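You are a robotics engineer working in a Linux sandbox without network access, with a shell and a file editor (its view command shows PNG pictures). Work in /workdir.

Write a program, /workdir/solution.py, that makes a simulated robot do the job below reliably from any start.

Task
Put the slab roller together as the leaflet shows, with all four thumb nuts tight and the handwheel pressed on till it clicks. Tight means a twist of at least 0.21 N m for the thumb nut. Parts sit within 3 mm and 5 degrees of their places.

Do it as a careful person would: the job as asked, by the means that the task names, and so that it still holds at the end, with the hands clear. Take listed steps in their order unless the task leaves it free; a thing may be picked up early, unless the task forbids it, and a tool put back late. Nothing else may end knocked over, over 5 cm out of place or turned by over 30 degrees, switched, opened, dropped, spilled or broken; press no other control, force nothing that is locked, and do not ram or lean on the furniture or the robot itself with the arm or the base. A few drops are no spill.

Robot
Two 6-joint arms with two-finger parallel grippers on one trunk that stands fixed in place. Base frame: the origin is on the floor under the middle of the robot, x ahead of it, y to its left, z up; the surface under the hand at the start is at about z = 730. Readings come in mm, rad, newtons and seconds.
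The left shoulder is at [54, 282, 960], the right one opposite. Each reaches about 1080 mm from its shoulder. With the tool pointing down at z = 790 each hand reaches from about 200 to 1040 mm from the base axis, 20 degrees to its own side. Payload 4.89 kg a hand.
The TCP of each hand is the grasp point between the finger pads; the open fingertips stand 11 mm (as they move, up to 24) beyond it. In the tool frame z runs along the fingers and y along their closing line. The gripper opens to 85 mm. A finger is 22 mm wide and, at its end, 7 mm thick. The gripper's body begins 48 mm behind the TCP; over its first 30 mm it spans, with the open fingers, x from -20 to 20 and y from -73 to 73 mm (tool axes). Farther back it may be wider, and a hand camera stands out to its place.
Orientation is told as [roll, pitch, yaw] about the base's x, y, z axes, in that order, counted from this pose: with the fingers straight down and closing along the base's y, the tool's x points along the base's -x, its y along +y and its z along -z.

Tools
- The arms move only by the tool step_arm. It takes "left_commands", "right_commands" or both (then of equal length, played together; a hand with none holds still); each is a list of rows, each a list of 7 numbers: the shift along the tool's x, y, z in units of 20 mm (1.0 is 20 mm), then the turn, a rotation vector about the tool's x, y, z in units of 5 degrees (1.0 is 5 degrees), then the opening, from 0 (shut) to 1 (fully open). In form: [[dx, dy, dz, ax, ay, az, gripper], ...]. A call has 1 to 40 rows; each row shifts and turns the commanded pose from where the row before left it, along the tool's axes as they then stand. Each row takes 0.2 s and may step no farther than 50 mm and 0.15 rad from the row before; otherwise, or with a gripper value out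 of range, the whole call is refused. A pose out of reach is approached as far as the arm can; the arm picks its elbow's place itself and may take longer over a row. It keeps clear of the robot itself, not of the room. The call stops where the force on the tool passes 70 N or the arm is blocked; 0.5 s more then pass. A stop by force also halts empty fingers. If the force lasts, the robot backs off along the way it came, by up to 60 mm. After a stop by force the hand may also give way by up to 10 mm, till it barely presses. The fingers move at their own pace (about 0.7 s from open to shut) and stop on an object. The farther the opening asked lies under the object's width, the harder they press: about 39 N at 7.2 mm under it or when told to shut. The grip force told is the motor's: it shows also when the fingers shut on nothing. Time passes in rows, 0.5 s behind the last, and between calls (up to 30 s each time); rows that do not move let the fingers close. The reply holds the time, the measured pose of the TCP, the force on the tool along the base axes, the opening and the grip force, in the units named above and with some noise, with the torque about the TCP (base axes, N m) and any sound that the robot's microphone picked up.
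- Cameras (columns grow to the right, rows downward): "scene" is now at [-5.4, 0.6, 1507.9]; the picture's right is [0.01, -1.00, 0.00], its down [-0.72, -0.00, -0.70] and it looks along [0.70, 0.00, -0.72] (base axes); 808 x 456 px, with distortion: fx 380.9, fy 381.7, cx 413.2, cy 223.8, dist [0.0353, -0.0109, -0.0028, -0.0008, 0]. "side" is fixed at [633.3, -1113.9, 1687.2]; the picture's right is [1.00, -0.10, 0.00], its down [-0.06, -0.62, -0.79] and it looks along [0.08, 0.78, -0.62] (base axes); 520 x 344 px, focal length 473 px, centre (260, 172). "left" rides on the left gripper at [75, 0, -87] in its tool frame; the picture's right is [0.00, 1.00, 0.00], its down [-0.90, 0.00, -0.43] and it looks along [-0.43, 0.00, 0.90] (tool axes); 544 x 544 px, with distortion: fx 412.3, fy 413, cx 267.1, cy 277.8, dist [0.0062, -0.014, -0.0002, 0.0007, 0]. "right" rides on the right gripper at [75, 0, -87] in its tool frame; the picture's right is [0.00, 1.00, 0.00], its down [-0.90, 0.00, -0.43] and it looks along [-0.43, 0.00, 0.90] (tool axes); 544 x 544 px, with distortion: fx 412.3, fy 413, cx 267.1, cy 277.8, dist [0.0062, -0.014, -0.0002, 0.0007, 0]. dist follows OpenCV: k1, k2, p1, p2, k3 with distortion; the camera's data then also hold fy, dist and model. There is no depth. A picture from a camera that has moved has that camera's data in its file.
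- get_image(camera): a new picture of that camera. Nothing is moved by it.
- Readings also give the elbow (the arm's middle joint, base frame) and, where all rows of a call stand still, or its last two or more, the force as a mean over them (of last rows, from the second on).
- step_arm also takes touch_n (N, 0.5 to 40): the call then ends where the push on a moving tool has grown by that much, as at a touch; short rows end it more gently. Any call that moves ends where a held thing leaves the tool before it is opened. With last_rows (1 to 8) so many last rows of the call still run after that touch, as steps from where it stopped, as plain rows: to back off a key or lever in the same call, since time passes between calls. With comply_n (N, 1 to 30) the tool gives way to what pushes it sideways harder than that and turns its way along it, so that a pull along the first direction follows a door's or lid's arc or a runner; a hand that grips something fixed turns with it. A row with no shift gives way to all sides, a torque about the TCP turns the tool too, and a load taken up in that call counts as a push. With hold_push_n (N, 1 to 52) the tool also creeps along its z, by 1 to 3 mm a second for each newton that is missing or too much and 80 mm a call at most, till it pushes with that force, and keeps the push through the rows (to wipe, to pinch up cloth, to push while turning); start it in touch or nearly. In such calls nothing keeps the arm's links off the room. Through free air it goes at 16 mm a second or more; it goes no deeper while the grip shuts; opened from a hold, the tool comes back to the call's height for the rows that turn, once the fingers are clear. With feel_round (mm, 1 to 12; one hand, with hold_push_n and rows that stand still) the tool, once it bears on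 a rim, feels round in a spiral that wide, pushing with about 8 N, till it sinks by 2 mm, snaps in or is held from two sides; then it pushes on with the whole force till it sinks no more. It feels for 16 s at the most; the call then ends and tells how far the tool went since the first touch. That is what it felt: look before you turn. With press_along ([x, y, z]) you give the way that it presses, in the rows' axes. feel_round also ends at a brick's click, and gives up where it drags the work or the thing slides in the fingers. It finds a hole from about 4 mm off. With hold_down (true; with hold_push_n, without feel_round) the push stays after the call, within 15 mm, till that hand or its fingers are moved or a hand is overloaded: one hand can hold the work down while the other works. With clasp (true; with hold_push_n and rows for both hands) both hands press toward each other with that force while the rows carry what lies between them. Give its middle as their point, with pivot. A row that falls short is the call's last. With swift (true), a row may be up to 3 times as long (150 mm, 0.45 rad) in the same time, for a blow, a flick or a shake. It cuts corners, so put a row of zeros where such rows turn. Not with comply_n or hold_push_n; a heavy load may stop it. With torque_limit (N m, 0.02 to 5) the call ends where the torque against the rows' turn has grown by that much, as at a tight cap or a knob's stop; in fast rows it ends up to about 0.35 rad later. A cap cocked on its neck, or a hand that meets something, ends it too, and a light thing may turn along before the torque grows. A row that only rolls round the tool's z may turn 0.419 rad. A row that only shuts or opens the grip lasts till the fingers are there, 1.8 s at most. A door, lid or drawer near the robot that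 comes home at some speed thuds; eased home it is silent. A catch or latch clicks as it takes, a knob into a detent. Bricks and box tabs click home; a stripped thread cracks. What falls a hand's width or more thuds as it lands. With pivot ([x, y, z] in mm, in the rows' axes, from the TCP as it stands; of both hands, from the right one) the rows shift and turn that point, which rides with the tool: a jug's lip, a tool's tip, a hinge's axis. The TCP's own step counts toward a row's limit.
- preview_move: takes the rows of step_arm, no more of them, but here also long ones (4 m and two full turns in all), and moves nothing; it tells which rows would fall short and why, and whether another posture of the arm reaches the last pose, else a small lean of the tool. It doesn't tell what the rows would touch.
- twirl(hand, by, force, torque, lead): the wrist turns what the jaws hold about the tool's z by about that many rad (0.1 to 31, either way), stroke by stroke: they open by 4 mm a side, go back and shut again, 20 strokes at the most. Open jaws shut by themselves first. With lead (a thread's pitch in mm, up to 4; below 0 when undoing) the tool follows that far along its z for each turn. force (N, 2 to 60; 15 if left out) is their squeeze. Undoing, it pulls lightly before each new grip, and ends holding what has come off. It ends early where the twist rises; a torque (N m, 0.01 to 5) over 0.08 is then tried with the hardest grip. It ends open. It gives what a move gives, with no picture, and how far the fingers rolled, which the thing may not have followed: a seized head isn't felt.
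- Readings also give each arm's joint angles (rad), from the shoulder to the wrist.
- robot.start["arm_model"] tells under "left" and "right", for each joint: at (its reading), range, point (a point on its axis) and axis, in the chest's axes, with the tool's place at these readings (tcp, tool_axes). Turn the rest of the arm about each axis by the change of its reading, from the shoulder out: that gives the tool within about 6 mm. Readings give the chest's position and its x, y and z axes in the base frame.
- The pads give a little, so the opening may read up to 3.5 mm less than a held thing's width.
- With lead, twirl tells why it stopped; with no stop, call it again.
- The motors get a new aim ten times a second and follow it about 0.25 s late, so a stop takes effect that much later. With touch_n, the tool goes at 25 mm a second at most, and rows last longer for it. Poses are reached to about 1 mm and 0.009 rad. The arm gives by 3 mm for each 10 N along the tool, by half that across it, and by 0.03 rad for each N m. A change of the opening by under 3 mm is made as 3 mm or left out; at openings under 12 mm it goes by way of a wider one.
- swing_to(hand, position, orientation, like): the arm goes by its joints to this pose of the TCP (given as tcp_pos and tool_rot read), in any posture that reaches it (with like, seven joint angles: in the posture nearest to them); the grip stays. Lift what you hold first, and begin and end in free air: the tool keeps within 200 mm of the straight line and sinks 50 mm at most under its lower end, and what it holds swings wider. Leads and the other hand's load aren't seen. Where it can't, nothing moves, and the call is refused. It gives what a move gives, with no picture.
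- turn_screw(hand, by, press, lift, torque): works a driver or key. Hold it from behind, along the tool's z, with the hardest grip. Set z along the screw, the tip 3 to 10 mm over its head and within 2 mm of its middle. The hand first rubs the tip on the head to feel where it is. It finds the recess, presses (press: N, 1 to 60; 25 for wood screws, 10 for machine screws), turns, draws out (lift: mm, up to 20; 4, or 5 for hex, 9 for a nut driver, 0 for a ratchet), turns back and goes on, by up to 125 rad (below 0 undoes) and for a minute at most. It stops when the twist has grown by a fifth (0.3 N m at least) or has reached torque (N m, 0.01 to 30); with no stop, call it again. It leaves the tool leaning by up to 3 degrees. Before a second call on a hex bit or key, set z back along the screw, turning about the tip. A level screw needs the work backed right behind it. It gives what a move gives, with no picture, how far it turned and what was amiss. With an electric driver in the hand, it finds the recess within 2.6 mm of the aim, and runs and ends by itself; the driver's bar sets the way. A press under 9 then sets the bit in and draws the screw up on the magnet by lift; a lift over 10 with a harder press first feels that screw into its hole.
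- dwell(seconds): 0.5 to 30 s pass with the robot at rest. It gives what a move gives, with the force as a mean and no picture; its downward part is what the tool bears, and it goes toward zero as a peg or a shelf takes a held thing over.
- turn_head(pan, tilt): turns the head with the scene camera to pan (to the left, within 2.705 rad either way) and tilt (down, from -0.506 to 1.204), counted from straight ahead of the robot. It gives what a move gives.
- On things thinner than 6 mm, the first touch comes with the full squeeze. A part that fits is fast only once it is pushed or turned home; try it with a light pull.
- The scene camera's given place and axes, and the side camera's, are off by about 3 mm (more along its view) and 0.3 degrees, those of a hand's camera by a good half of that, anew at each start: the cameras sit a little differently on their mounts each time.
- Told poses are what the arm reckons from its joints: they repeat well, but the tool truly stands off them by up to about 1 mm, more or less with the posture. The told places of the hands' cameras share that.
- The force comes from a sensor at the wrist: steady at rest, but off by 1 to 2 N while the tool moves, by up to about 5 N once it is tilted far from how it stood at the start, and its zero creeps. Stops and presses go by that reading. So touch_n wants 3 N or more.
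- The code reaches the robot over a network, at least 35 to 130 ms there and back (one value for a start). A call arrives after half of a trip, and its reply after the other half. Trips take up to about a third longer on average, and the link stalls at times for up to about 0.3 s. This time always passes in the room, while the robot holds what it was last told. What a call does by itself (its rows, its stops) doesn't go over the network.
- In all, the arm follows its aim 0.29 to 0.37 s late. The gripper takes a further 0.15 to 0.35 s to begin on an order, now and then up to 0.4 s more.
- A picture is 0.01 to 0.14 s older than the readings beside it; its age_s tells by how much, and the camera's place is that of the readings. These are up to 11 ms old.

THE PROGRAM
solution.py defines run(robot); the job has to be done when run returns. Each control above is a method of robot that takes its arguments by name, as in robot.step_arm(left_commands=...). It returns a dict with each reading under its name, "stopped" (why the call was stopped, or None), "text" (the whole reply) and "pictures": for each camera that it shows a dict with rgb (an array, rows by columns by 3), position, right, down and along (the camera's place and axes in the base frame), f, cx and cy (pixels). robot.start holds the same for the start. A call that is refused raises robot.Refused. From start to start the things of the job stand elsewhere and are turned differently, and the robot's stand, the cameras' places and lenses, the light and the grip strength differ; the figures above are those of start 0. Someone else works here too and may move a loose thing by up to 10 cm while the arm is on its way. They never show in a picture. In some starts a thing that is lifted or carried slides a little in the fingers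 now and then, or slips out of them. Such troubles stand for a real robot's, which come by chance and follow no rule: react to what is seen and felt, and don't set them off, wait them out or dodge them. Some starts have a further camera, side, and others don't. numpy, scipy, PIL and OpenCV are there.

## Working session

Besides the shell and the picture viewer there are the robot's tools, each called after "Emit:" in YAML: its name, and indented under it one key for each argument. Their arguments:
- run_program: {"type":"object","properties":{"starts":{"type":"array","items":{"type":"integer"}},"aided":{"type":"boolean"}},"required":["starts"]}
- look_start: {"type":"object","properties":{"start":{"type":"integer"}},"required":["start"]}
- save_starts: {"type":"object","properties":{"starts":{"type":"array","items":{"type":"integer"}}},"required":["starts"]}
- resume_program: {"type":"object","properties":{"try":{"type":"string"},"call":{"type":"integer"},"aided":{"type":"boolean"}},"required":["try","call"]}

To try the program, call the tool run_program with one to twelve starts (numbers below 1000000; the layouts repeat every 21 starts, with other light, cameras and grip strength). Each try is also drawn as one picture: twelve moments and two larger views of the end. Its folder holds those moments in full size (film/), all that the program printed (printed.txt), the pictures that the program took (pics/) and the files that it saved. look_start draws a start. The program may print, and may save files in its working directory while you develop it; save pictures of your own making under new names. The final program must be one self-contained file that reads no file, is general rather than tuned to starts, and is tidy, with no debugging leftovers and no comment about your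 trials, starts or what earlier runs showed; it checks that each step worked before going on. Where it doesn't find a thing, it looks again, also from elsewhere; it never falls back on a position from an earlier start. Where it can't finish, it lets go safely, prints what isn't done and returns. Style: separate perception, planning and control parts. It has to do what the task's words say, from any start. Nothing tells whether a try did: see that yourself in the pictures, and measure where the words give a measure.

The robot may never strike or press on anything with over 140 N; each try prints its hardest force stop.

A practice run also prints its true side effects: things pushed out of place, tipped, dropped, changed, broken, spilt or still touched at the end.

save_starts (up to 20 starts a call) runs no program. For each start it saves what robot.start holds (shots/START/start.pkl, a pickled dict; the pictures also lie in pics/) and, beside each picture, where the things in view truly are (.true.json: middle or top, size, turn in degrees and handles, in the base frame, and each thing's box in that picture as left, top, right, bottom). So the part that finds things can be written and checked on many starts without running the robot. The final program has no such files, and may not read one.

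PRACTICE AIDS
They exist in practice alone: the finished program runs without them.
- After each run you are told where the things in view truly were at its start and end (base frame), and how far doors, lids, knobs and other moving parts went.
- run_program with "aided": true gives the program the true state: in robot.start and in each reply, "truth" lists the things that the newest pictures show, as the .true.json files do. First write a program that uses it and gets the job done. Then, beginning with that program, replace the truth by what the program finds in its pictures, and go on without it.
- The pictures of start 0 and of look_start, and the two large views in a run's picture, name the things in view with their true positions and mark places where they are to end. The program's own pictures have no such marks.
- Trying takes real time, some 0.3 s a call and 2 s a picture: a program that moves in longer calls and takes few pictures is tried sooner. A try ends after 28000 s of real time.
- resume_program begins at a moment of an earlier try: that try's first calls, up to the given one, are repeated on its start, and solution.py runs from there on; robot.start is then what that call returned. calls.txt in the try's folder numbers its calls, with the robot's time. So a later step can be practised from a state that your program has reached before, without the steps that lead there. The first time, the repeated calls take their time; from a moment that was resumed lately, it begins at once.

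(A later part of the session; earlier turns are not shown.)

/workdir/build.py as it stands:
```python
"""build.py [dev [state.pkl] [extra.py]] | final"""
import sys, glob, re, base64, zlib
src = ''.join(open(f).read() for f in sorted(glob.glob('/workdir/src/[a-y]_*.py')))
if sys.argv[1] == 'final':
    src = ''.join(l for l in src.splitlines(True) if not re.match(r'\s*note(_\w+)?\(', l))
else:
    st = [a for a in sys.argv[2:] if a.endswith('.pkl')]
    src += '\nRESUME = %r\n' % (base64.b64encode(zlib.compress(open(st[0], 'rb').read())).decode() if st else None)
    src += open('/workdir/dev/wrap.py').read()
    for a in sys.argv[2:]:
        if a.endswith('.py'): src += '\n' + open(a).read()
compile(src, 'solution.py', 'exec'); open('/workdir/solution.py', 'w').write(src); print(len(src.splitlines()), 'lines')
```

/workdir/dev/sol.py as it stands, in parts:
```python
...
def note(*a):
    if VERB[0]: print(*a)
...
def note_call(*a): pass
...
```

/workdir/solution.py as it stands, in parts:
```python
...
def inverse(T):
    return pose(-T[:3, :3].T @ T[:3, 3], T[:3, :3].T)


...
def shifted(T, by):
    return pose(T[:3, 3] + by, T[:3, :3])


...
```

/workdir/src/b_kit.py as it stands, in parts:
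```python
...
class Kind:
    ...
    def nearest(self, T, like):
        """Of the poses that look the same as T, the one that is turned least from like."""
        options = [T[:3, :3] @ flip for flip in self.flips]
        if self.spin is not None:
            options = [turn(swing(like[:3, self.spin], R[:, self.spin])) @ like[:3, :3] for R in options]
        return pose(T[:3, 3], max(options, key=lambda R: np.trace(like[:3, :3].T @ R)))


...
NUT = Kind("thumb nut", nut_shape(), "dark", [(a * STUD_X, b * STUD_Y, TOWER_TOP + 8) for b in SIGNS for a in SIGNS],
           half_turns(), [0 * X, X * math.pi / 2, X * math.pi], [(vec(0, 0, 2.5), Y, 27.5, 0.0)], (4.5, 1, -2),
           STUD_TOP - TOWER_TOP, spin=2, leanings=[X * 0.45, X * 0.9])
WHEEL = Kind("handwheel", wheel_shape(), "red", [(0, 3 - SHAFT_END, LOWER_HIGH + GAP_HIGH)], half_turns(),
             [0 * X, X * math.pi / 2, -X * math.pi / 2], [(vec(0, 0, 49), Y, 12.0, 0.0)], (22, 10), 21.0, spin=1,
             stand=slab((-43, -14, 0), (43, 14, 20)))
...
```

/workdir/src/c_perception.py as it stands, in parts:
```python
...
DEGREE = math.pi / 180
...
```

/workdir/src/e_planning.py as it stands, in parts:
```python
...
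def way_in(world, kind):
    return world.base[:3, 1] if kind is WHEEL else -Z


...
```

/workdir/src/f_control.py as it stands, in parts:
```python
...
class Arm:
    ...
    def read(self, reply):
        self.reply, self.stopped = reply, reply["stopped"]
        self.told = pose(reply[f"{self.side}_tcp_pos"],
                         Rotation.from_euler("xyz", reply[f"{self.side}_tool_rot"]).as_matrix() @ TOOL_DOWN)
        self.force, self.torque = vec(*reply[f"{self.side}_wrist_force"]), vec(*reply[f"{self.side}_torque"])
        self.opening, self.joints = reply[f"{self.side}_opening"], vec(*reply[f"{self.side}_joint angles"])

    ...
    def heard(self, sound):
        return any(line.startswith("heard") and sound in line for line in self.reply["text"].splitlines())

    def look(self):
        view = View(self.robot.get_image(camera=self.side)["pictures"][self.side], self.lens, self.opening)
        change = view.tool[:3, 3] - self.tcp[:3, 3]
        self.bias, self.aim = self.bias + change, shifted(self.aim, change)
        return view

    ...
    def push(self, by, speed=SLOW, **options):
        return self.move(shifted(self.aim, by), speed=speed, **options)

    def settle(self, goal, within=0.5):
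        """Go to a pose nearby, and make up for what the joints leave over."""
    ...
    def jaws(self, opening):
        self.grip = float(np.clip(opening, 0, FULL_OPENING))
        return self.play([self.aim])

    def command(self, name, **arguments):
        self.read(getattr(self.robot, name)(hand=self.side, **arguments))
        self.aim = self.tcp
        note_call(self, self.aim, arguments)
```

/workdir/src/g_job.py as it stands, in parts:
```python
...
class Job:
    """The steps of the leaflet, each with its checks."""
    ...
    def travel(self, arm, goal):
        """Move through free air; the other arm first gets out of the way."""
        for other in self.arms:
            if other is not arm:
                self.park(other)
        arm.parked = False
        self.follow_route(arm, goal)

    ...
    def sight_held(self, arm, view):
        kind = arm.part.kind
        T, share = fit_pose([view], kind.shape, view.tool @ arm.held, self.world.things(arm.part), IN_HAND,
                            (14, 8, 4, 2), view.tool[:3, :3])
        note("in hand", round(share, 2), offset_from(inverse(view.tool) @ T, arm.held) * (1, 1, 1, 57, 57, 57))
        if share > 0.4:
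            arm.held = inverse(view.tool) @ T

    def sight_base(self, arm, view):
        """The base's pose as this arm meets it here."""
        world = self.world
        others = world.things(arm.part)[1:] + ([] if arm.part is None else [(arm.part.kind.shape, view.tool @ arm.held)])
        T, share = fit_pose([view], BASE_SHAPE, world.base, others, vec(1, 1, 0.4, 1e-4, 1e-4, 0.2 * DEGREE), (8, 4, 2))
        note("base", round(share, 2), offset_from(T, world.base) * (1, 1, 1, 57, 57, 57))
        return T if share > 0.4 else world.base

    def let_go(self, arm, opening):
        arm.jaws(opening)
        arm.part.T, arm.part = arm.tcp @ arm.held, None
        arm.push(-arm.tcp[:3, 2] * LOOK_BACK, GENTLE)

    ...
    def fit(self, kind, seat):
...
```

View /workdir/runs/008_start1/film.png

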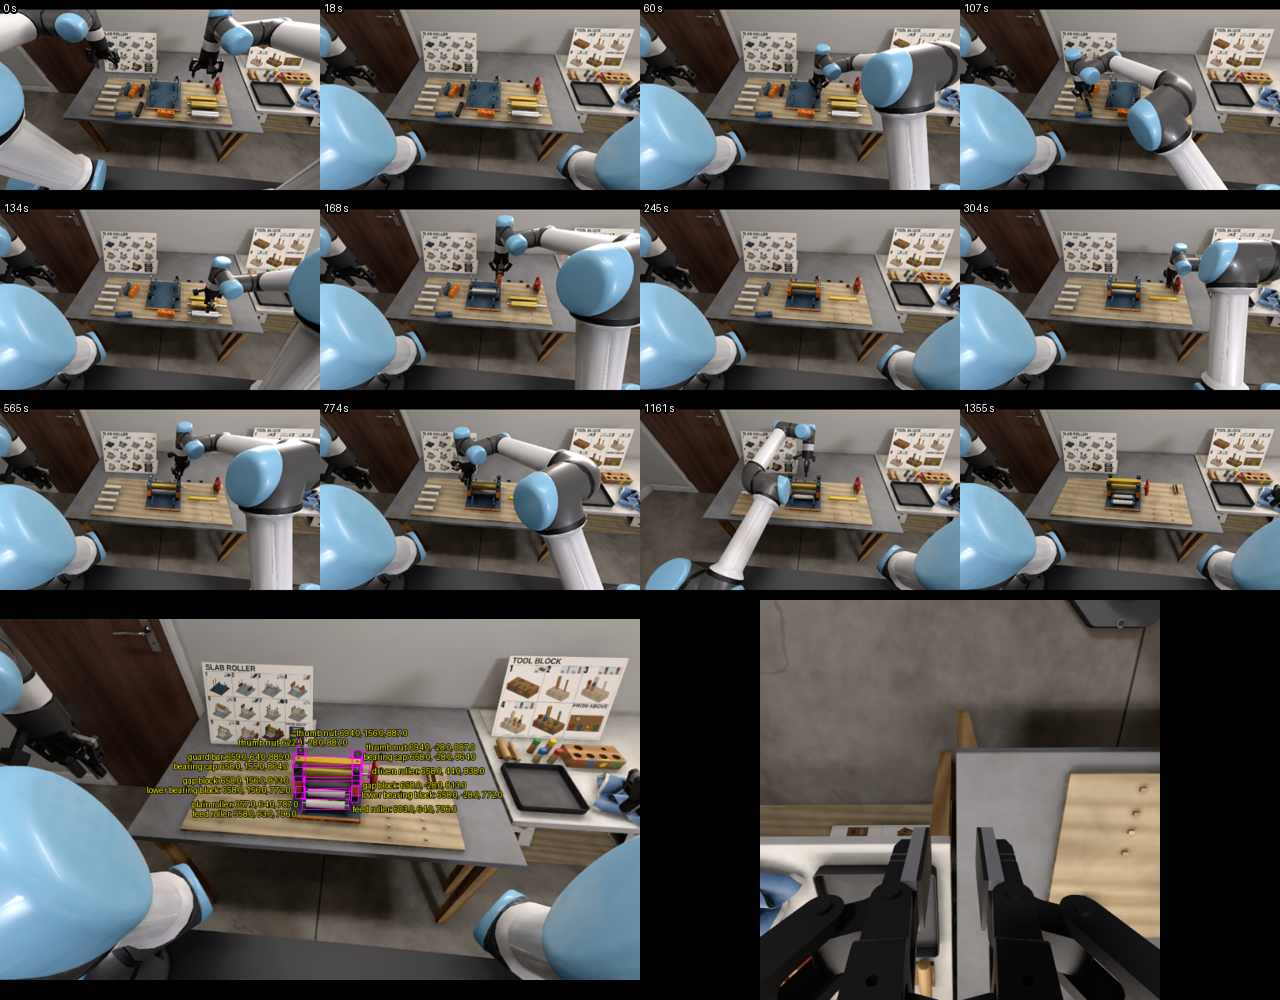

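```bash
cd /workdir; L=runs/008_start1/log.txt; grep -E "^PLAN|TROUBLE|to go|seated|heard|in hand|base 0|STATE|calls" $L | cut -c1-200 | sed -n 14,200p | awk '/PLAN/{printf "\n"} {printf "%s ;", $0}' | sed 's/  */ /g' | cut -c1-520
```

```text
STATE 59 ;
PLAN plain roller seat right c1.2 g0.0 w45.0 take 0.6 l4 o14 put 0.1 l0 s0 from [ 509. -197. 764.] real 206 cpu 36 ; in hand 0.72 [ 0.66 -0.2 0.89 0.01 -1.5 -0.56] ; base 0.79 [ 0.13 -0.03 0.01 0. -0. 0.16] ; to go -0.1 aside [-0.28 0.68 -0.06] ; seated 0.87 [ 0.02 0.14 -0.64 0.1 0. -0.21] ;STATE 73 ;
PLAN gap block seat right c0.8 g0.0 w22.0 take 0.0 l0 o14 put 0.1 l0 s0 from [489. 37. 767.] real 239 cpu 37 ; in hand 0.9 [ 0.46 -0.02 -0.65 -0.1 0.17 0.03] ; base 0.87 [ 0.01 -0.18 0.43 -0. -0. 0.14] ; to go 90.0 aside [ 0.09 -0.22 89.99] ; to go -0.6 aside [ 0.19 -0.22 -0.61] ; seated 0.91 [-0.08 -0.2 -1.5 0.17 -0.16 -0.03] ;STATE 93 ;
PLAN gap block seat left c1.0 g0.0 w22.0 take 0.0 l0 o14 put 0.1 l0 s0 from [661. 273. 767.] real 296 cpu 38 ; in hand 0.88 [-0.04 -0.02 -0.62 -0.03 0.08 -0.24] ; base 0.7 [ 0.05 0.32 0.31 0. -0. 0.07] ; to go -0.8 aside [ 0.09 0. -0.81] ; seated 0.91 [-0.29 -0.08 -1.07 -0.21 -0.23 0.04] ;STATE 108 ;
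PLAN driven roller seat right c0.9 g0.0 w45.0 take 0.1 l0 o14 put 0.0 l0 s0 from [ 584. -197. 764.] real 337 cpu 39 ; in hand 0.98 [ 0.94 0.03 -0.21 0. 0.6 0.11] ; base 0.89 [ 0.02 -0.13 0.51 -0. -0. 0.13] ; to go -1.2 aside [ 0. 0.07 -1.21] ; seated 1.0 [-0.13 0.97 -0.69 0.33 0. -0.01] ;STATE 124 ;
PLAN bearing cap seat left c2.6 g0.5 w22.0 take 0.1 l1 o14 put 1.3 l0 s0 from [464. 295. 762.] real 374 cpu 42 ; in hand 0.79 [ 0.02 0.12 -0.34 -0.16 -0.07 -0.14] ; base 0.79 [ 0.38 0.35 0.58 -0. -0. -0. ] ; to go -0.3 aside [ 0.48 0.47 -0.34] ; seated 0.68 [ 0.54 0.36 -0.75 0.56 0.24 0.21] ;STATE 140 ;
PLAN bearing cap seat left c2.4 g0.5 w22.0 take 0.0 l0 o14 put 1.2 l0 s0 from [683. 329. 762.] real 421 cpu 43 ; in hand 0.77 [ 0.29 0.04 -0.68 -0.21 -0.03 0.2 ] ; base 0.68 [ 0.09 0.49 0.34 0. -0. 0.05] ; to go -0.4 aside [-0.05 -0.28 -0.38] ; seated 0.8 [ 0.2 0.17 -1.22 2.36 -0.09 0.18] ;STATE 155 ;
PLAN thumb nut seat right c1.2 g0.0 w27.5 take 0.1 l0 o14 put 0.1 l0 s0 from [ 772. -250. 751.] real 447 cpu 44 ; in hand 0.89 [ 0.16 -0.03 0.1 -0.18 -0.29 -0. ] ; base 0.86 [ 0.2 -0. -0.02 -0. -0. 0.16] ; to go [-0.42 0.06 7.94] ; seated 0.84 [-0.67 0.03 0.92 0.65 0.71 0. ] ;STATE 175 ;
PLAN thumb nut seat right c1.0 g0.0 w27.5 take 0.1 l0 o14 put 0.0 l0 s0 from [859. -22. 738.] real 756 cpu 46 ; in hand 0.91 [-0.17 0.02 0.01 -0.04 -0.13 -0. ] ; base 0.87 [ 0.07 -0.19 0.58 -0. -0. 0.06] ; to go [-0.23 0.2 7.52] ; seated 0.99 [-0.39 0.38 0.57 0.38 0.32 -0. ] ;STATE 195 ;
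PLAN thumb nut REST right c2.4 g0.5 w27.5 take 0.7 l15 o14 put 0.4 l15 s0 from [ 823. -207. 741.] real 1053 cpu 50 ;
PLAN thumb nut seat right c0.8 g0.0 w27.5 take 0.0 l0 o14 put 0.0 l0 s0 from [ 783. -208. 751.] real 1078 cpu 51 ; in hand 0.76 [ 0.01 0.04 0.62 -0.06 0.14 0. ] ; base 0.79 [ 0.31 -0.01 -0.17 0. -0. 0.17] ; to go [-0.1 -0.14 8.42] ; seated 0.83 [-0.2 -0.08 0.76 -0.28 0.04 -0. ] ;STATE 224 ;
PLAN thumb nut REST right c2.4 g1.0 w27.5 take 0.2 l11 o14 put 0.4 l15 s0 from [ 823. -115. 741.] real 1391 cpu 53 ;
PLAN thumb nut seat right c0.8 g0.0 w27.5 take 0.0 l0 o14 put 0.0 l0 s0 from [ 784. -133. 751.] real 1411 cpu 54 ; in hand 0.78 [-0.88 0.05 0.93 -0.02 -0.03 0. ] ; base 0.88 [ 0.12 0.05 0.9 0. -0. 0.12] ; to go [-0.17 -0.53 7.23] ; seated 0.84 [-0.48 -0.28 0.33 0.05 0.59 0. ] ;STATE 254 ;
PLAN feed roller seat left c1.9 g0.0 w25.8 take 0.1 l0 o14 put 1.0 l30 s0 from [514. 437. 756.] real 1723 cpu 57 ; in hand 0.86 [-0.22 0.04 0.15 -0. -0.61 0.18] ; base 0.77 [-0.01 0.29 0.14 0. -0. 0.09] ; to go 0.9 aside [-0.07 0.03 0.92] ; seated 0.84 [ 0.54 -0.23 0.44 0.15 0. 0.01] ;STATE 270 ;
PLAN feed roller seat left c1.6 g0.0 w25.8 take 0.1 l0 o14 put 1.0 l30 s0 from [576. 437. 756.] real 1761 cpu 59 ; in hand 0.64 [ 0.44 0.02 -0.26 -0. -2.02 0.11] ; base 0.57 [ 0.03 0.04 0.44 0. -0. 0.26] ; to go 2.4 aside [-0.31 -0.41 2.43] ; to go -0.2 aside [-1.11 -1.51 -0.17] ; seated 0.83 [-0.28 -1.58 0.56 0.58 0. -0.71] ;STATE 290 ;
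PLAN feed roller seat left c1.6 g0.0 w25.8 take 0.1 l0 o14 put 0.9 l15 s7 from [638. 437. 755.] real 1856 cpu 61 ; in hand 0.86 [-0.37 -0. 0.25 0. 0.06 0.09] ; base 0.92 [ 0.04 -0.15 -0.09 -0. -0. -0.03] ; to go 7.6 aside [ 0.24 -0. 7.63] ; seated 0.83 [-0.37 -0.05 1.45 0.3 -0. 0.02] ;STATE 305 ;
PLAN feed roller seat left c2.0 g0.5 w25.8 take 0.1 l0 o14 put 0.8 l15 s0 from [701. 438. 754.] real 1889 cpu 63 ; in hand 0.89 [ 1.25 0.04 -1.06 -0. -0.42 0.07] ; base 0.65 [ 1.28 0.1 0.14 -0. -0. 0.06] ; to go 1.1 aside [-0.72 -0.04 1.13] ; seated 0.86 [-1.49 -0.6 -0.66 -1.04 0. 0.2 ] ;STATE 321 ;
PLAN guard bar seat left c1.4 g0.5 w24.0 take 0.1 l0 o14 put 0.0 l0 s0 from [ 649. -205. 748.] real 1923 cpu 64 ; TROUBLE a move was stopped: stopped in row 7 (left hand): the held thing left the tool; the commanded pose is now the measured one ;
PLAN guard bar seat left c1.6 g0.5 w24.0 take 0.3 l0 o14 put 0.0 l0 s0 from [ 650. -205. 747.] real 1941 cpu 64 ; TROUBLE ('the guard bar is not where it was', array([ 649.5 , -204.72, 747.37])) ;
PLAN guard bar seat right c0.8 g0.0 w24.0 take 0.2 l1 o14 put 0.0 l0 s0 from [ 615. -163. 751.] real 1957 cpu 65 ; in hand 1.0 [-0.26 0. -1.99 0.02 -1.71 0.04] ; base 0.84 [-0.22 0.03 0.08 -0. -0. 0.13] ; to go 8.5 aside [ 0.33 -0.07 8.47] ; to go -1.6 aside [ 0.83 0.43 -1.63] ; seated 0.98 [ 1. -0.13 -0.8 0.42 0.12 0.2 ] ;STATE 352 ;
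PLAN handwheel seat right c0.9 g0.0 w12.0 take 0.1 l0 o14 put 0.1 l0 s0 from [ 743. -303. 797.] real 2041 cpu 66 ; in hand 0.74 [ 0.02 -0.53 -1.02 0.27 -0.03 -0.07] ; base 0.95 [-0.06 -0.16 0.05 -0. 0. -0.03] ; to go 19.5 aside [ 0.25 -19.48 0.46] ; to go 4.5 aside [ 2.85 -4.48 0.56] ; to go 3.4 aside [ 2.15 -3.38 1.26] ; to go 3.9 aside [ 2.05 -3.88 1.36] ; seated 0.35 [ 0.69 -3.02 -1.27 -1.34 0. -2.27] ;STATE 373 ;calls 374 real 2313 cpu 66 ;
```

```bash
cd /workdir; L=runs/008_start1/log.txt; n=$(grep -n "PLAN thumb" $L | head -1 | cut -d: -f1); sed -n "$n,+95p" $L | grep -vE "^(left_|right_|chest|head|t:)" | cut -c1-330
```

```text
PLAN thumb nut seat right c1.2 g0.0 w27.5 take 0.1 l0 o14 put 0.1 l0 s0 from [ 772. -250.  751.] real 447 cpu 44
#156 293.5 l [ 380.1  539.7 1080.6] e[ 0.1 -0.3  0.6] r[ 0.  -0.1  0.1] F[-0.4 -0.9  0.3] M[ 0.14 -0.02 -0.01] o29.4/30  
#157 297.1 r [ 771.7 -248.4  840.6] e[-0.7  1.3 -0.2] r[0.2 0.  0.1] F[0.  0.2 0.4] M[-0.01  0.    0.01] o41.5/42  
#158 look right bias [ 0.19 -0.56 -0.12]
    close look thumb nut 1.56 [ 0.82 -0.67  0.09 -0.   -0.    0.  ]
#159 298.3 r [ 772.7 -249.7  808.8] e[-0.3  0.6  0.9] r[ 0.2 -0.  -0. ] F[-0.3  0.1 -0.2] M[ 0.   -0.05  0.  ] o41.5/42  
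#160 299.2 r [ 773.8 -249.7  807.4] e[ 0.8  0.6 -0.5] r[ 0.2 -0.  -0. ] F[ 0.8 -0.5  0. ] M[ 0.09  0.1  -0.01] o41.5/42  
#161 300.1 r [ 772.6 -249.9  807.9] e[-0.   0.7 -0.2] r[-0.1  0.  -0. ] F[0.2 0.1 0.1] M[ 0.01  0.03 -0.01] o41.5/42  
#162 302.4 r [ 772.4 -249.9  773.1] e[-0.5  0.9  0.1] r[-0.1  0.  -0. ] F[0.2 0.2 0.8] M[-0.02  0.03  0.  ] o41.5/42 {'touch_n': 6} 
#163 303.9 r [ 772.3 -250.   773.1] e[-0.5  0.5  0.1] r[-0.1  0.  -0. ] F[0.1 0.  0.8] M[0.01 0.03 0.01] o27.6/0  
#164 305.6 r [ 772.3 -249.7  797.8] e[-0.3  0.7 -0.2] r[ 0.  0. -0.] F[ 0.4 -0.3 -0.2] M[ 0.06  0.07 -0.01] o27.6/0  
#165 310.1 r [620.5 -29.2 937.2] e[-1.  -0.3  0.1] r[ 0.1 -0.1  0.2] F[ 0.  -0.5  0. ] M[0.08 0.   0.  ] o27.6/0  
#166 look right bias [-0.12 -0.01 -0.48]
    in hand 0.89 [ 0.16 -0.03  0.1  -0.18 -0.29 -0.  ]
    base 0.86 [ 0.2  -0.   -0.02 -0.   -0.    0.16]
#167 311.3 r [622.8 -29.5 928.4] e[ 0.2 -0.6  0. ] r[-0.2  0.1  0.1] F[-0.7  0.4  0.4] M[-0.05 -0.11  0.  ] o27.6/0  
#168 312.2 r [622.4 -28.5 928.3] e[-0.1  0.1 -0. ] r[ 0.2 -0.2  0.1] F[-0.5 -0.7  0.1] M[ 0.12 -0.06  0.  ] o27.6/0  
#169 313.7 r [622.2 -28.8 917. ] e[-0.3 -0.2  8.7] r[-0.1 -0.1  0.1] F[0.2 0.  1.7] M[-0.04  0.04  0.01] o27.6/0 {'touch_n': 5} stopped in row 4 (right hand): the force on the tool changed by as much as was asked; the commanded pose now lies on the row's line, as far along as t
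    to go [-0.42  0.06  7.94]
#170 378.9 r [621.7 -28.5 914. ] e[0. 0. 0.] r[0. 0. 0.] F[-0.3 -0.9  0.8] M[ 0.13 -0.04 -0.02] o41.5/0 {'by': 31.0, 'force': 20, 'torque': 0.3, 'lead': 1.25} 
    t: 378.9
fingers rolled: 17.977
strokes: 7 [-0.92  0.36  4.94]
#171 442.5 r [621.5 -29.4 911.7] e[0. 0. 0.] r[0. 0. 0.] F[-0.7 -0.2 -0.2] M[ 0.03 -0.1   0.  ] o41.2/0 {'by': 31.0, 'force': 20, 'torque': 0.3, 'lead': 1.25} 
    t: 442.5
fingers rolled: 15.708
strokes: 6 [-1.12 -0.54  2.64]
#172 478.4 r [621.9 -28.8 911.1] e[0. 0. 0.] r[0. 0. 0.] F[-0.1 -0.2  0.2] M[ 0.03 -0.01  0.  ] o40.9/0 {'by': 31.0, 'force': 20, 'torque': 0.3, 'lead': 1.25} the twist at the wrist rose to the torque asked for
    t: 478.4
fingers rolled: 4.084
strokes: 4
stopped: the twist at the wrist rose to the torque asked for [-0.72  0.06  2.04]
#173 479.8 r [621.9 -28.8 911.1] e[0. 0. 0.] r[0. 0. 0.] F[ 0.  -0.3  0.2] M[0.05 0.01 0.  ] o36.0/36  
```

```bash
cd /workdir; L=runs/008_start1/log.txt; grep -E "'by'|fingers rolled|strokes" $L | cut -c1-260 | sed 's/e\[0. 0. 0.\] r\[0. 0. 0.\]//' | paste - - - | sed 's/  */ /g' | cut -c1-300; n=$(grep -n "PLAN guard" $L | head -1 | cut -d: -f1); sed -n "$n,\$p" $L | cut -c1-300 | sed 's/stopped in row/ROW/; s/the force on the tool changed by as much as was asked.*/touch/'
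```

```text
#170 378.9 r [621.7 -28.5 914. ] F[-0.3 -0.9 0.8] M[ 0.13 -0.04 -0.02] o41.5/0 {'by': 31.0, 'force': 20, 'torque': 0.3, 'lead': 1.25} 	fingers rolled: 17.977	strokes: 7 [-0.92 0.36 4.94]
#171 442.5 r [621.5 -29.4 911.7] F[-0.7 -0.2 -0.2] M[ 0.03 -0.1 0. ] o41.2/0 {'by': 31.0, 'force': 20, 'torque': 0.3, 'lead': 1.25} 	fingers rolled: 15.708	strokes: 6 [-1.12 -0.54 2.64]
#172 478.4 r [621.9 -28.8 911.1] F[-0.1 -0.2 0.2] M[ 0.03 -0.01 0. ] o40.9/0 {'by': 31.0, 'force': 20, 'torque': 0.3, 'lead': 1.25} the twist at the wrist rose to the torque asked for	fingers rolled: 4.084	strokes: 4
#190 565.4 r [693.2 -28.8 913.5] F[-0.5 -0.2 0. ] M[ 0.04 -0.08 -0.01] o41.5/0 {'by': 31.0, 'force': 20, 'torque': 0.3, 'lead': 1.25} 	fingers rolled: 17.977	strokes: 7 [-0.63 0.3 4.72]
#191 631.5 r [693.4 -28.8 911.5] F[ 0.2 -0.3 -0.3] M[0.04 0.02 0. ] o41.5/0 {'by': 31.0, 'force': 20, 'torque': 0.3, 'lead': 1.25} 	fingers rolled: 15.708	strokes: 6 [-0.43 0.3 2.72]
#192 669.1 r [693.3 -28.8 911. ] F[ 0.7 -1. 0.8] M[0.14 0.09 0. ] o41.9/0 {'by': 31.0, 'force': 20, 'torque': 0.3, 'lead': 1.25} the twist at the wrist rose to the torque asked for	fingers rolled: 4.66	strokes: 4
#219 774.4 r [621.6 155.5 914.3] F[-0.6 -0.2 0.3] M[ 0.04 -0.09 0.01] o40.9/0 {'by': 31.0, 'force': 20, 'torque': 0.3, 'lead': 1.25} 	fingers rolled: 17.628	strokes: 7 [-0.3 0.46 5.52]
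#220 840.5 r [621.4 155. 912.2] F[0.1 0.2 0.1] M[-0.04 0.01 0. ] o40.9/0 {'by': 31.0, 'force': 20, 'torque': 0.3, 'lead': 1.25} 	fingers rolled: 15.708	strokes: 6 [-0.5 -0.04 3.42]
#221 877.1 r [621.6 155.4 911.8] F[ 0. -0.4 0.4] M[0.07 0. 0.01] o39.1/0 {'by': 31.0, 'force': 20, 'torque': 0.3, 'lead': 1.25} the twist at the wrist rose to the torque asked for	fingers rolled: 4.974	strokes: 4
#249 981.5 r [693.4 154.9 915.3] F[0.4 0.4 0.4] M[-0.06 0.06 0. ] o38.8/0 {'by': 31.0, 'force': 20, 'torque': 0.3, 'lead': 1.25} 	fingers rolled: 17.802	strokes: 7 [ 0.63 -0.23 4.93]
#250 1046.5 r [693.4 155.7 912.7] F[-0.2 -0.5 0.8] M[ 0.06 -0.02 -0.01] o38.8/0 {'by': 31.0, 'force': 20, 'torque': 0.3, 'lead': 1.25} 	fingers rolled: 15.708	strokes: 6 [0.63 0.57 2.33]
#251 1083.5 r [693.8 154.9 912.1] F[-0.4 0.4 0.4] M[-0.07 -0.06 0.01] o38.8/0 {'by': 31.0, 'force': 20, 'torque': 0.3, 'lead': 1.25} the twist at the wrist rose to the torque asked for	fingers rolled: 4.66	strokes: 4
PLAN guard bar seat left c1.4 g0.5 w24.0 take 0.1 l0 o14 put 0.0 l0 s0 from [ 649. -205.  748.] real 1923 cpu 64
#322 1212.5 l [ 649.6 -204.7  841.8] e[-0.  0.  1.] r[-0.2  0.2 -0.1] F[0.7 0.  0.2] M[0.   0.1  0.02] o38.4/38  
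#323 look left bias [-0.32  0.5   0.14]
    close look guard bar 1.6 [ 0.43  0.17 -1.07 -0.   -0.   -0.  ]
#324 1213.6 l [ 649.9 -203.9  807.4] e[0.  0.5 0.7] r[ 0.   0.2 -0. ] F[ 0.2 -1.2 -0.2] M[0.16 0.04 0.04] o38.8/38  
#325 1214.5 l [ 649.9 -203.9  807.2] e[0.  0.5 0.5] r[ 0.   0.2 -0. ] F[ 0.  -0.7 -0.4] M[0.1  0.02 0.04] o38.4/38  
#326 1216.8 l [ 650.4 -205.7  772. ] e[ 0.7 -0.7  0.7] r[ 0.   0.2 -0. ] F[ 0.8 -1.1 -0.6] M[0.15 0.11 0.03] o38.4/38 {'touch_n': 6} 
#327 1218.4 l [ 649.9 -205.5  771.8] e[ 0.  -0.3  0.3] r[ 0.  -0.3 -0. ] F[ 1.2 -0.9 -0.5] M[0.02 0.17 0.03] o23.9/0  
#328 1219.9 l [ 650.  -205.5  796.5] e[ 0.1 -0.2 -0.1] r[ 0.  -0.2 -0. ] F[ 0.3 -0.3 -2.4] M[0.03 0.06 0.01] o23.9/0  
#329 1221.9 l [653.4 -80.8 946.2] e[  -4.2 -143.9   14.3] r[-0.6  0.1  0. ] F[-0.3 -1.1 -0.1] M[ 0.16 -0.06  0.03] o0.0/0  ROW 7 (left hand): the held thing left the tool; the commanded pose is now the measured one
    TROUBLE a move was stopped: ROW 7 (left hand): the held thing left the tool; the commanded pose is now the measured one
PLAN guard bar seat left c1.6 g0.5 w24.0 take 0.3 l0 o14 put 0.0 l0 s0 from [ 650. -205.  747.] real 1941 cpu 64
#330 1224.1 l [ 650.5 -203.8  839.5] e[ 0.4  0.4 -0.2] r[ 0.  -0.2 -0. ] F[-0.2 -1.1 -0.6] M[ 0.15 -0.04  0.01] o38.1/38  
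#331 look left bias [-0.59  0.33  0.31]
    close look guard bar 0.07 [ 0.53 -0.1   0.09 -0.    0.   -0.  ]
    TROUBLE ('the guard bar is not where it was', array([ 649.5 , -204.72,  747.37]))
#332 1229.4 l [ 379.8  540.6 1079.3] e[-0.2  0.6 -0.7] r[-0.3  0.2  0.1] F[ 0.5 -0.6 -0.2] M[0.11 0.09 0.01] o38.1/38  
#333 1232.8 r [ 570.  -204.6  980.2] e[0.4 0.1 0.5] r[ 0.1 -0.  -0.1] F[ 0.6 -0.3  0.6] M[0.03 0.08 0.01] o36.0/36  
#334 look right bias [-0.03 -0.18 -0.17]
#335 1235.5 r [ 622.5 -280.3  980.9] e[ 0.3 -0.4  1.2] r[ 0.1 -0.2 -0.2] F[-0.1  0.3  0.4] M[-0.05  0.01  0.01] o36.0/36  
#336 look right bias [-0.12 -0.29 -0.63]
    find guard bar 0.92 1.42 [ -42.78 -226.05   -5.02]
PLAN guard bar seat right c0.8 g0.0 w24.0 take 0.2 l1 o14 put 0.0 l0 s0 from [ 615. -163.  751.] real 1957 cpu 65
#337 1237.8 r [ 614.4 -164.3  840.6] e[-0.3  0.   0.3] r[ 0.1 -0.   0.1] F[-0.5 -0.6 -0.3] M[ 0.07 -0.08  0.01] o38.8/38  
#338 look right bias [-0.07 -0.39 -0.12]
    close look guard bar 1.48 [-0.73 -1.34 -0.08  0.01  0.    0.02]
#339 1239.9 r [ 614.1 -164.8  807.3] e[0.1 0.8 0.1] r[0.1 0.  0. ] F[-0.4 -0.3  0.4] M[ 0.04 -0.05  0.01] o38.8/38  
#340 1240.8 r [ 614.1 -164.8  807.3] e[0.1 0.8 0.1] r[0.1 0.  0. ] F[-0.5 -0.3  0.5] M[ 0.04 -0.06  0.  ] o38.8/38  
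#341 1243.1 r [ 614.5 -164.6  772.2] e[0.7 0.7 0.1] r[0. 0. 0.] F[0.4 0.7 1.2] M[-0.11  0.06  0.01] o38.8/38 {'touch_n': 6} 
#342 1244.6 r [ 614.4 -164.7  772.4] e[0.4 0.4 0.3] r[ 0.1 -0.   0. ] F[-0.2  0.4  1.7] M[-0.11  0.04  0.01] o23.9/0  
#343 1246.2 r [ 614.5 -164.7  796.7] e[ 0.4  0.3 -0.5] r[-0.  -0.1  0. ] F[-0.3 -0.2 -1.6] M[ 0.02 -0.03  0.01] o23.9/0  
#344 1249.3 r [657.5  63.6 928.4] e[-0.1  0.5 -0.6] r[ 0.   0.3 -0.1] F[ 0.2 -0.5 -0.3] M[0.06 0.03 0.01] o23.9/0  
#345 look right bias [-0.35 -0.28 -0.26]
    in hand 1.0 [-0.26  0.   -1.99  0.02 -1.71  0.04]
    base 0.84 [-0.22  0.03  0.08 -0.   -0.    0.13]
#346 1250.4 r [657.4  63.5 917.9] e[ 0.   0.1 -0.1] r[ 0.2  0.1 -0.3] F[-0.7  0.1 -0.4] M[-0.02 -0.08  0.02] o23.9/0  
#347 1251.8 r [657.7  63.3 912.5] e[ 0.3 -0.1  9.9] r[ 0.6 -0.2  0.1] F[-0.1  0.2 -0.7] M[-0.06  0.02 -0.01] o23.9/0 {'touch_n': 6, 'comply_n': 3} ROW 4 (right hand): touch
    to go 8.5 aside [ 0.33 -0.07  8.47]
#348 1269.8 r [658.2  63.8 902.4] e[  0.5   0.5 -10.1] r[-0.1  0.3  0.9] F[-7.3 -1.3  7.4] M[-0.09  0.19 -1.08] o24.5/0 {'hold_push_n': 10, 'feel_round': 4}  the right tool went since the first touch: [0.3, 0.7, -2.0]
#349 1270.8 r [658.2  63.8 902.4] e[ 0.   0.  -0.1] r[-0.1  0.3  0.9] F[-7.2 -1.1  7.4] M[-0.13  0.2  -1.04] o24.5/0 {'touch_n': 6, 'comply_n': 3} 
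    to go -1.6 aside [ 0.83  0.43 -1.63]
#350 1272.9 r [658.   63.8 902.4] e[-0.2  0.   0. ] r[ 0.  -0.  -0.1] F[-0.6  0.5 -0.1] M[-0.08 -0.07  0.  ] o32.5/32  
#351 1274.7 r [659.8  65.  967.8] e[ 1.5 -0.1 -2.6] r[ 0.  -0.4  1.9] F[-0.2  0.3 -0.1] M[-0.05 -0.02 -0.01] o32.5/32  
#352 look right bias [ 0.11 -0.19 -0.65]
    seated 0.98 [ 1.   -0.13 -0.8   0.42  0.12  0.2 ]
STATE 352
PLAN handwheel seat right c0.9 g0.0 w12.0 take 0.1 l0 o14 put 0.1 l0 s0 from [ 743. -303.  797.] real 2041 cpu 66
#353 1278.1 r [ 755.  -303.3  914.5] e[-0.8 -0.2 -0.6] r[ 0.   0.3 -0.1] F[-0.6  0.4  1. ] M[-0.08 -0.06  0.  ] o26.4/26  
#354 look right bias [ 0.33 -0.72 -0.55]
    close look handwheel 1.22 [ 0.46  0.14  0.81  0.01  0.   -0.  ]
#355 1279.6 r [ 756.2 -304.   882.4] e[-0.1 -0.2 -0.4] r[-0.1  0.1  0.2] F[-0.5 -0.4  0.4] M[ 0.04 -0.06  0.01] o26.4/26  
#356 1280.5 r [ 756.1 -304.   882.5] e[-0.2 -0.2 -0.3] r[-0.1  0.1  0.2] F[-0.5 -0.3  0.7] M[ 0.02 -0.05  0.01] o26.4/26  
#357 1282.7 r [ 755.9 -303.4  847.7] e[-0.6 -0.1 -0.3] r[-0.1  0.   0.1] F[-0.2  0.5  0.7] M[-0.07 -0.01  0.01] o26.4/26 {'touch_n': 6} 
#358 1284.0 r [ 755.9 -303.3  847.5] e[-0.4  0.1 -0.4] r[-0.   0.   0.1] F[-0.5  0.8  0.7] M[-0.09 -0.06  0.01] o11.5/0  
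#359 1285.5 r [ 756.1 -303.3  871.9] e[-0.1  0.  -0.9] r[-0.   0.   0.1] F[-0.3  0.  -0.3] M[-0.02 -0.04 -0.01] o11.5/0  
#360 1288.1 r [ 670.7 -111.   888.9] e[ 0.7 -0.1 -0. ] r[ 0.2 -0.2 -0.2] F[-0.2  1.  -1.1] M[-0.14 -0.03  0.01] o11.5/0  
#361 look right bias [-0.28 -0.01 -0.56]
    in hand 0.74 [ 0.02 -0.53 -1.02  0.27 -0.03 -0.07]
    base 0.95 [-0.06 -0.16  0.05 -0.    0.   -0.03]
#362 1289.2 r [ 669.4 -101.7  888.3] e[0.2 0.1 0.4] r[-0.   0.  -0.1] F[ 0.  -0.5 -1. ] M[0.07 0.   0.  ] o11.5/0  
#363 1290.5 r [669.5 -97.3 888.4] e[  0.2 -20.9   0.4] r[-0.5  0.2  0. ] F[-0.2  1.2 -1.1] M[-0.19 -0.02  0.01] o11.5/0 {'touch_n': 6, 'comply_n': 3} ROW 4 (right hand): touch
    to go 19.5 aside [  0.25 -19.48   0.46]
#364 1309.0 r [672.1 -82.  889. ] e[ 2.6 15.3  0.6] r[-0.9  2.1  0. ] F[ 3.3 -7.1 -2.7] M[-0.21 -0.17  0.04] o11.5/0 {'hold_push_n': 10, 'feel_round': 4}  the right tool went since the first touch: [2.2, 0.8, 0.4]
#365 1310.1 r [672.1 -82.3 888.5] e[-0.  -6.  -0.5] r[-1.5  2.1 -0. ] F[-0.5 -5.2 -0.8] M[-0.05 -0.11  0.08] o11.5/0 {'touch_n': 6, 'comply_n': 3} ROW 2 (right hand): touch
    to go 4.5 aside [ 2.85 -4.48  0.56]
#366 1319.4 r [671.6 -82.  889.1] e[-0.5  0.3  0.6] r[-0.7 -1.7  0.2] F[ 0.1 -4.4 -1.4] M[-0.16  0.04  0.07] o11.5/0 {'hold_push_n': 10, 'feel_round': 4} ROW 2 (right hand): it sank and bears again, or is held from two sides; the commanded pose is now the measured one the right tool went 
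#367 1320.7 r [671.4 -81.2 889.2] e[-0.2 -4.9  0.1] r[-0.6  0.1  0. ] F[ 0.3 -5.  -0.3] M[-0.1   0.08  0.1 ] o11.5/0 {'touch_n': 6, 'comply_n': 3} ROW 2 (right hand): touch
    to go 3.4 aside [ 2.15 -3.38  1.26]
#368 1329.1 r [670.9 -81.2 889.2] e[-0.5  0.   0. ] r[-0.6  0.2 -0.2] F[ 0.1 -4.2  0.5] M[-0.18  0.04  0.08] o11.5/0 {'hold_push_n': 10, 'feel_round': 4} ROW 2 (right hand): it sank and bears again, or is held from two sides; the commanded pose is now the measured one the right tool went 
#369 1330.2 r [671.3 -81.7 889.3] e[ 0.4 -5.4  0.1] r[-0.4 -0.1  0.2] F[-0.2 -5.1  0.1] M[-0.08  0.02  0.1 ] o11.5/0 {'touch_n': 6, 'comply_n': 3} ROW 1 (right hand): touch
    to go 3.9 aside [ 2.05 -3.88  1.36]
#370 1347.1 r [666.  -79.8 890.7] e[-5.3  1.9  1.4] r[-0.2 -4.7 -0.2] F[-2.7 -9.6 -0.5] M[-0.03  0.02  0.12] o11.5/0 {'hold_push_n': 10, 'feel_round': 4}  the right tool went since the first touch: [-5.3, 2.1, 1.6]
#371 1349.3 r [665.7 -80.1 890.4] e[-0.3 -0.3 -0.3] r[-0.  -4.6 -0.2] F[ 0.1 -0.2  0.3] M[0.   0.03 0.02] o20.1/20  
#372 1351.0 r [661.3 -72.  959.2] e[0.4 3.2 1.1] r[ 0.1 -0.5 -0. ] F[0.4 0.9 0.3] M[-0.14  0.06 -0.02] o20.1/20  
#373 look right bias [-0.23 -0.15 -0.27]
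    seated 0.35 [ 0.69 -3.02 -1.27 -1.34  0.   -2.27]
STATE 373
#374 1354.7 r [ 378.2 -537.1 1078.1] e[-1.8  2.9 -1.9] r[ 0.2 -0.7 -0.2] F[0.1 0.2 0.2] M[-0.04  0.04  0.  ] o20.1/20  
calls 374 real 2313 cpu 66
```

```bash
cd /workdir; cat > dev/x_nut.py <<'EOF'
def _rows(arm, rows, **o):
    arm.read(arm.robot.step_arm(**{f"{arm.side}_commands": rows}, **o)); arm.aim = arm.tcp; note_call(arm, arm.aim, o); note('q6', arm.joints[-1])
_K = [0]
def screw_on(self, arm, goal):
    _K[0] += 1
    arm.push(-Z * 20, touch_n=5)
    note("to go", (arm.tcp - goal)[:3, 3], arm.joints)
    R = 0.415 / (5 * DEGREE); g0 = 25.5 / 85; g1 = 37 / 85
    def roll(by, g):
        n = math.ceil(abs(by) / 0.415); return [[0, 0, 0, 0, 0, by / n / (5 * DEGREE), g]] * n
    total = 0; target = 34 if _K[0] == 1 else 44
    q = arm.kinematics.roll(arm.tcp); note('roll', q)
    first = 2.9 - q
    _rows(arm, roll(first, 0), torque_limit=0.15); total += first
    while total < target and not arm.stopped:
        by = min(5.8, target - total)
        _rows(arm, [[0, 0, 0, 0, 0, 0, g1]] + roll(-by, g1) + [[0, 0, (by / 6.28 * 1.25) / 20, 0, 0, 0, g1], [0, 0, 0, 0, 0, 0, g0]])
        _rows(arm, roll(by, g0), torque_limit=0.15); total += by
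        note('total', total, arm.reply[f'{arm.side}_gripper_force'], (arm.tcp - goal)[:3, 3])
    arm.grip = 37; arm.jaws(37); _rows(arm, roll(-arm.kinematics.roll(arm.tcp), g1))
    for tq in ((0.3,) if _K[0] == 1 else (0.3, 0.45, 0.7, 1.0, 1.5)):
        arm.command("twirl", by=12.0, force=20, torque=tq, lead=1.25); note(arm.reply['text'].split('head pan')[-1], (arm.tcp - goal)[:3, 3])
    if _K[0] == 1:
        arm.jaws(0)
        for i in range(8):
            _rows(arm, [[0, 0, 0, 0, 0, -0.3, 0]] + [[0, 0, 0, 0, 0, 0, 0]] * 2)
        for i in range(12):
            _rows(arm, [[0, 0, 0, 0, 0, 0.3, 0]] + [[0, 0, 0, 0, 0, 0, 0]] * 2)
Job.screw_on = screw_on
_mount = Job.mount
def mount(self, plan):
    if plan.part.kind is not WHEEL: return _mount(self, plan)
    arm, part, kind, world = plan.arm, plan.part, plan.part.kind, self.world
    way, short = way_in(world, kind), plan.put.short
    self.travel(arm, shifted(plan.put.tool, -way * (kind.entry + 12 - short)))
    view = arm.look(); self.sight_held(arm, view)
    seat = self.sight_base(arm, view) @ plan.seat
    goal = kind.nearest(seat, arm.tcp @ arm.held) @ inverse(arm.held)
    arm.settle(shifted(goal, -way * (kind.entry + 3)))
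    for i in range(3):
        arm.push(way * ((goal - arm.tcp)[:3, 3] @ way), touch_n=8); note((arm.tcp - goal)[:3, 3])
    for i in range(12):
        arm.push(way * 1.0); note((arm.tcp - goal)[:3, 3])
        if arm.heard('click') or np.linalg.norm(arm.force) > 45: break
    self.sight_base(arm, arm.look())
    arm.push(-way * 3); arm.push(-way * 2); arm.push(-way * 2); arm.push(way * 2)
    self.let_go(arm, plan.put.opening); self.sight_base(arm, arm.look())
Job.mount = mount
def assemble(self):
    self.fit(NUT, NUT.seats[0]); self.fit(WHEEL, WHEEL.seats[0]); self.fit(NUT, NUT.seats[1])
Job.assemble = assemble
EOF
python build.py dev runs/008_start1/state0155.pkl dev/x_nut.py; sed -n 153,157p runs/008_start1/calls.txt
```

```text
1861 lines
153 287.7 s step_arm
154 289.4 s step_arm
155 289.6 s get_image
156 293.5 s step_arm
157 297.1 s step_arm
```

Emit:
resume_program:
  try: "008_start1"
  call: 155

```text
start 1: the program ran to its end; ended at 735 s after 114 calls; force stops 0; side effects: none; picture: runs/009_start1/film.png
truly, at the start (base frame, mm): lower bearing block middle [518.0, 208.0, 758.0], turned 82.0 degrees; lower bearing block middle [683.0, 223.0, 758.0], turned -90.0 degrees; gap block middle [490.0, 37.0, 767.0], turned 176.0 degrees; gap block middle [661.0, 273.0, 767.0], turned 72.0 degrees; bearing cap middle [464.0, 294.0, 767.0], turned -170.0 degrees; bearing cap middle [683.0, 329.0, 767.0], turned -90.0 degrees; plain roller middle [509.0, -197.0, 764.0], turned 180.0 degrees; driven roller middle [584.0, -218.0, 764.0], turned 180.0 degrees; feed roller middle [514.0, 437.0, 755.0], turned 180.0 degrees; feed roller middle [576.0, 437.0, 755.0], turned 180.0 degrees; feed roller middle [638.0, 437.0, 755.0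], turned 180.0 degrees; feed roller middle [700.0, 437.0, 755.0], turned 180.0 degrees; guard bar middle [650.0, -205.0, 748.0], turned -90.0 degrees; thumb nut middle [860.0, -22.0, 738.0], turned 121.0 degrees; thumb nut middle [773.0, -250.0, 750.0], turned 50.0 degrees; thumb nut middle [824.0, -115.0, 741.0], turned 134.0 degrees
truly, at the end (base frame, mm): lower bearing block middle [658.0, -29.0, 772.0], turned 89.0 degrees; lower bearing block middle [658.0, 156.0, 772.0], turned -90.0 degrees; gap block middle [658.0, -29.0, 813.0], turned -90.0 degrees; gap block middle [658.0, 156.0, 813.0], turned 90.0 degrees; bearing cap middle [658.0, -28.0, 864.0], turned -90.0 degrees; bearing cap middle [658.0, 156.0, 864.0], turned -90.0 degrees; plain roller middle [657.0, 64.0, 787.0], turned 0.0 degrees; driven roller middle [658.0, 45.0, 838.0], turned 180.0 degrees; feed roller middle [514.0, 437.0, 755.0], turned -180.0 degrees; feed roller middle [576.0, 437.0, 755.0], turned -180.0 degrees; feed roller middle [638.0, 437.0, 755.0], turned -180.0 degrees; feed roller middle [700.0, 437.0, 755.0], turned -180.0 degrees; guard bar middle [650.0, -205.0, 748.0], turned -90.0 degrees; thumb nut middle [694.0, -29.0, 887.0], turned 70.0 degrees; thumb nut middle [622.0, -29.0, 888.0], turned -108.0 degrees; thumb nut middle [824.0, -115.0, 741.0], turned 134.0 degrees
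```

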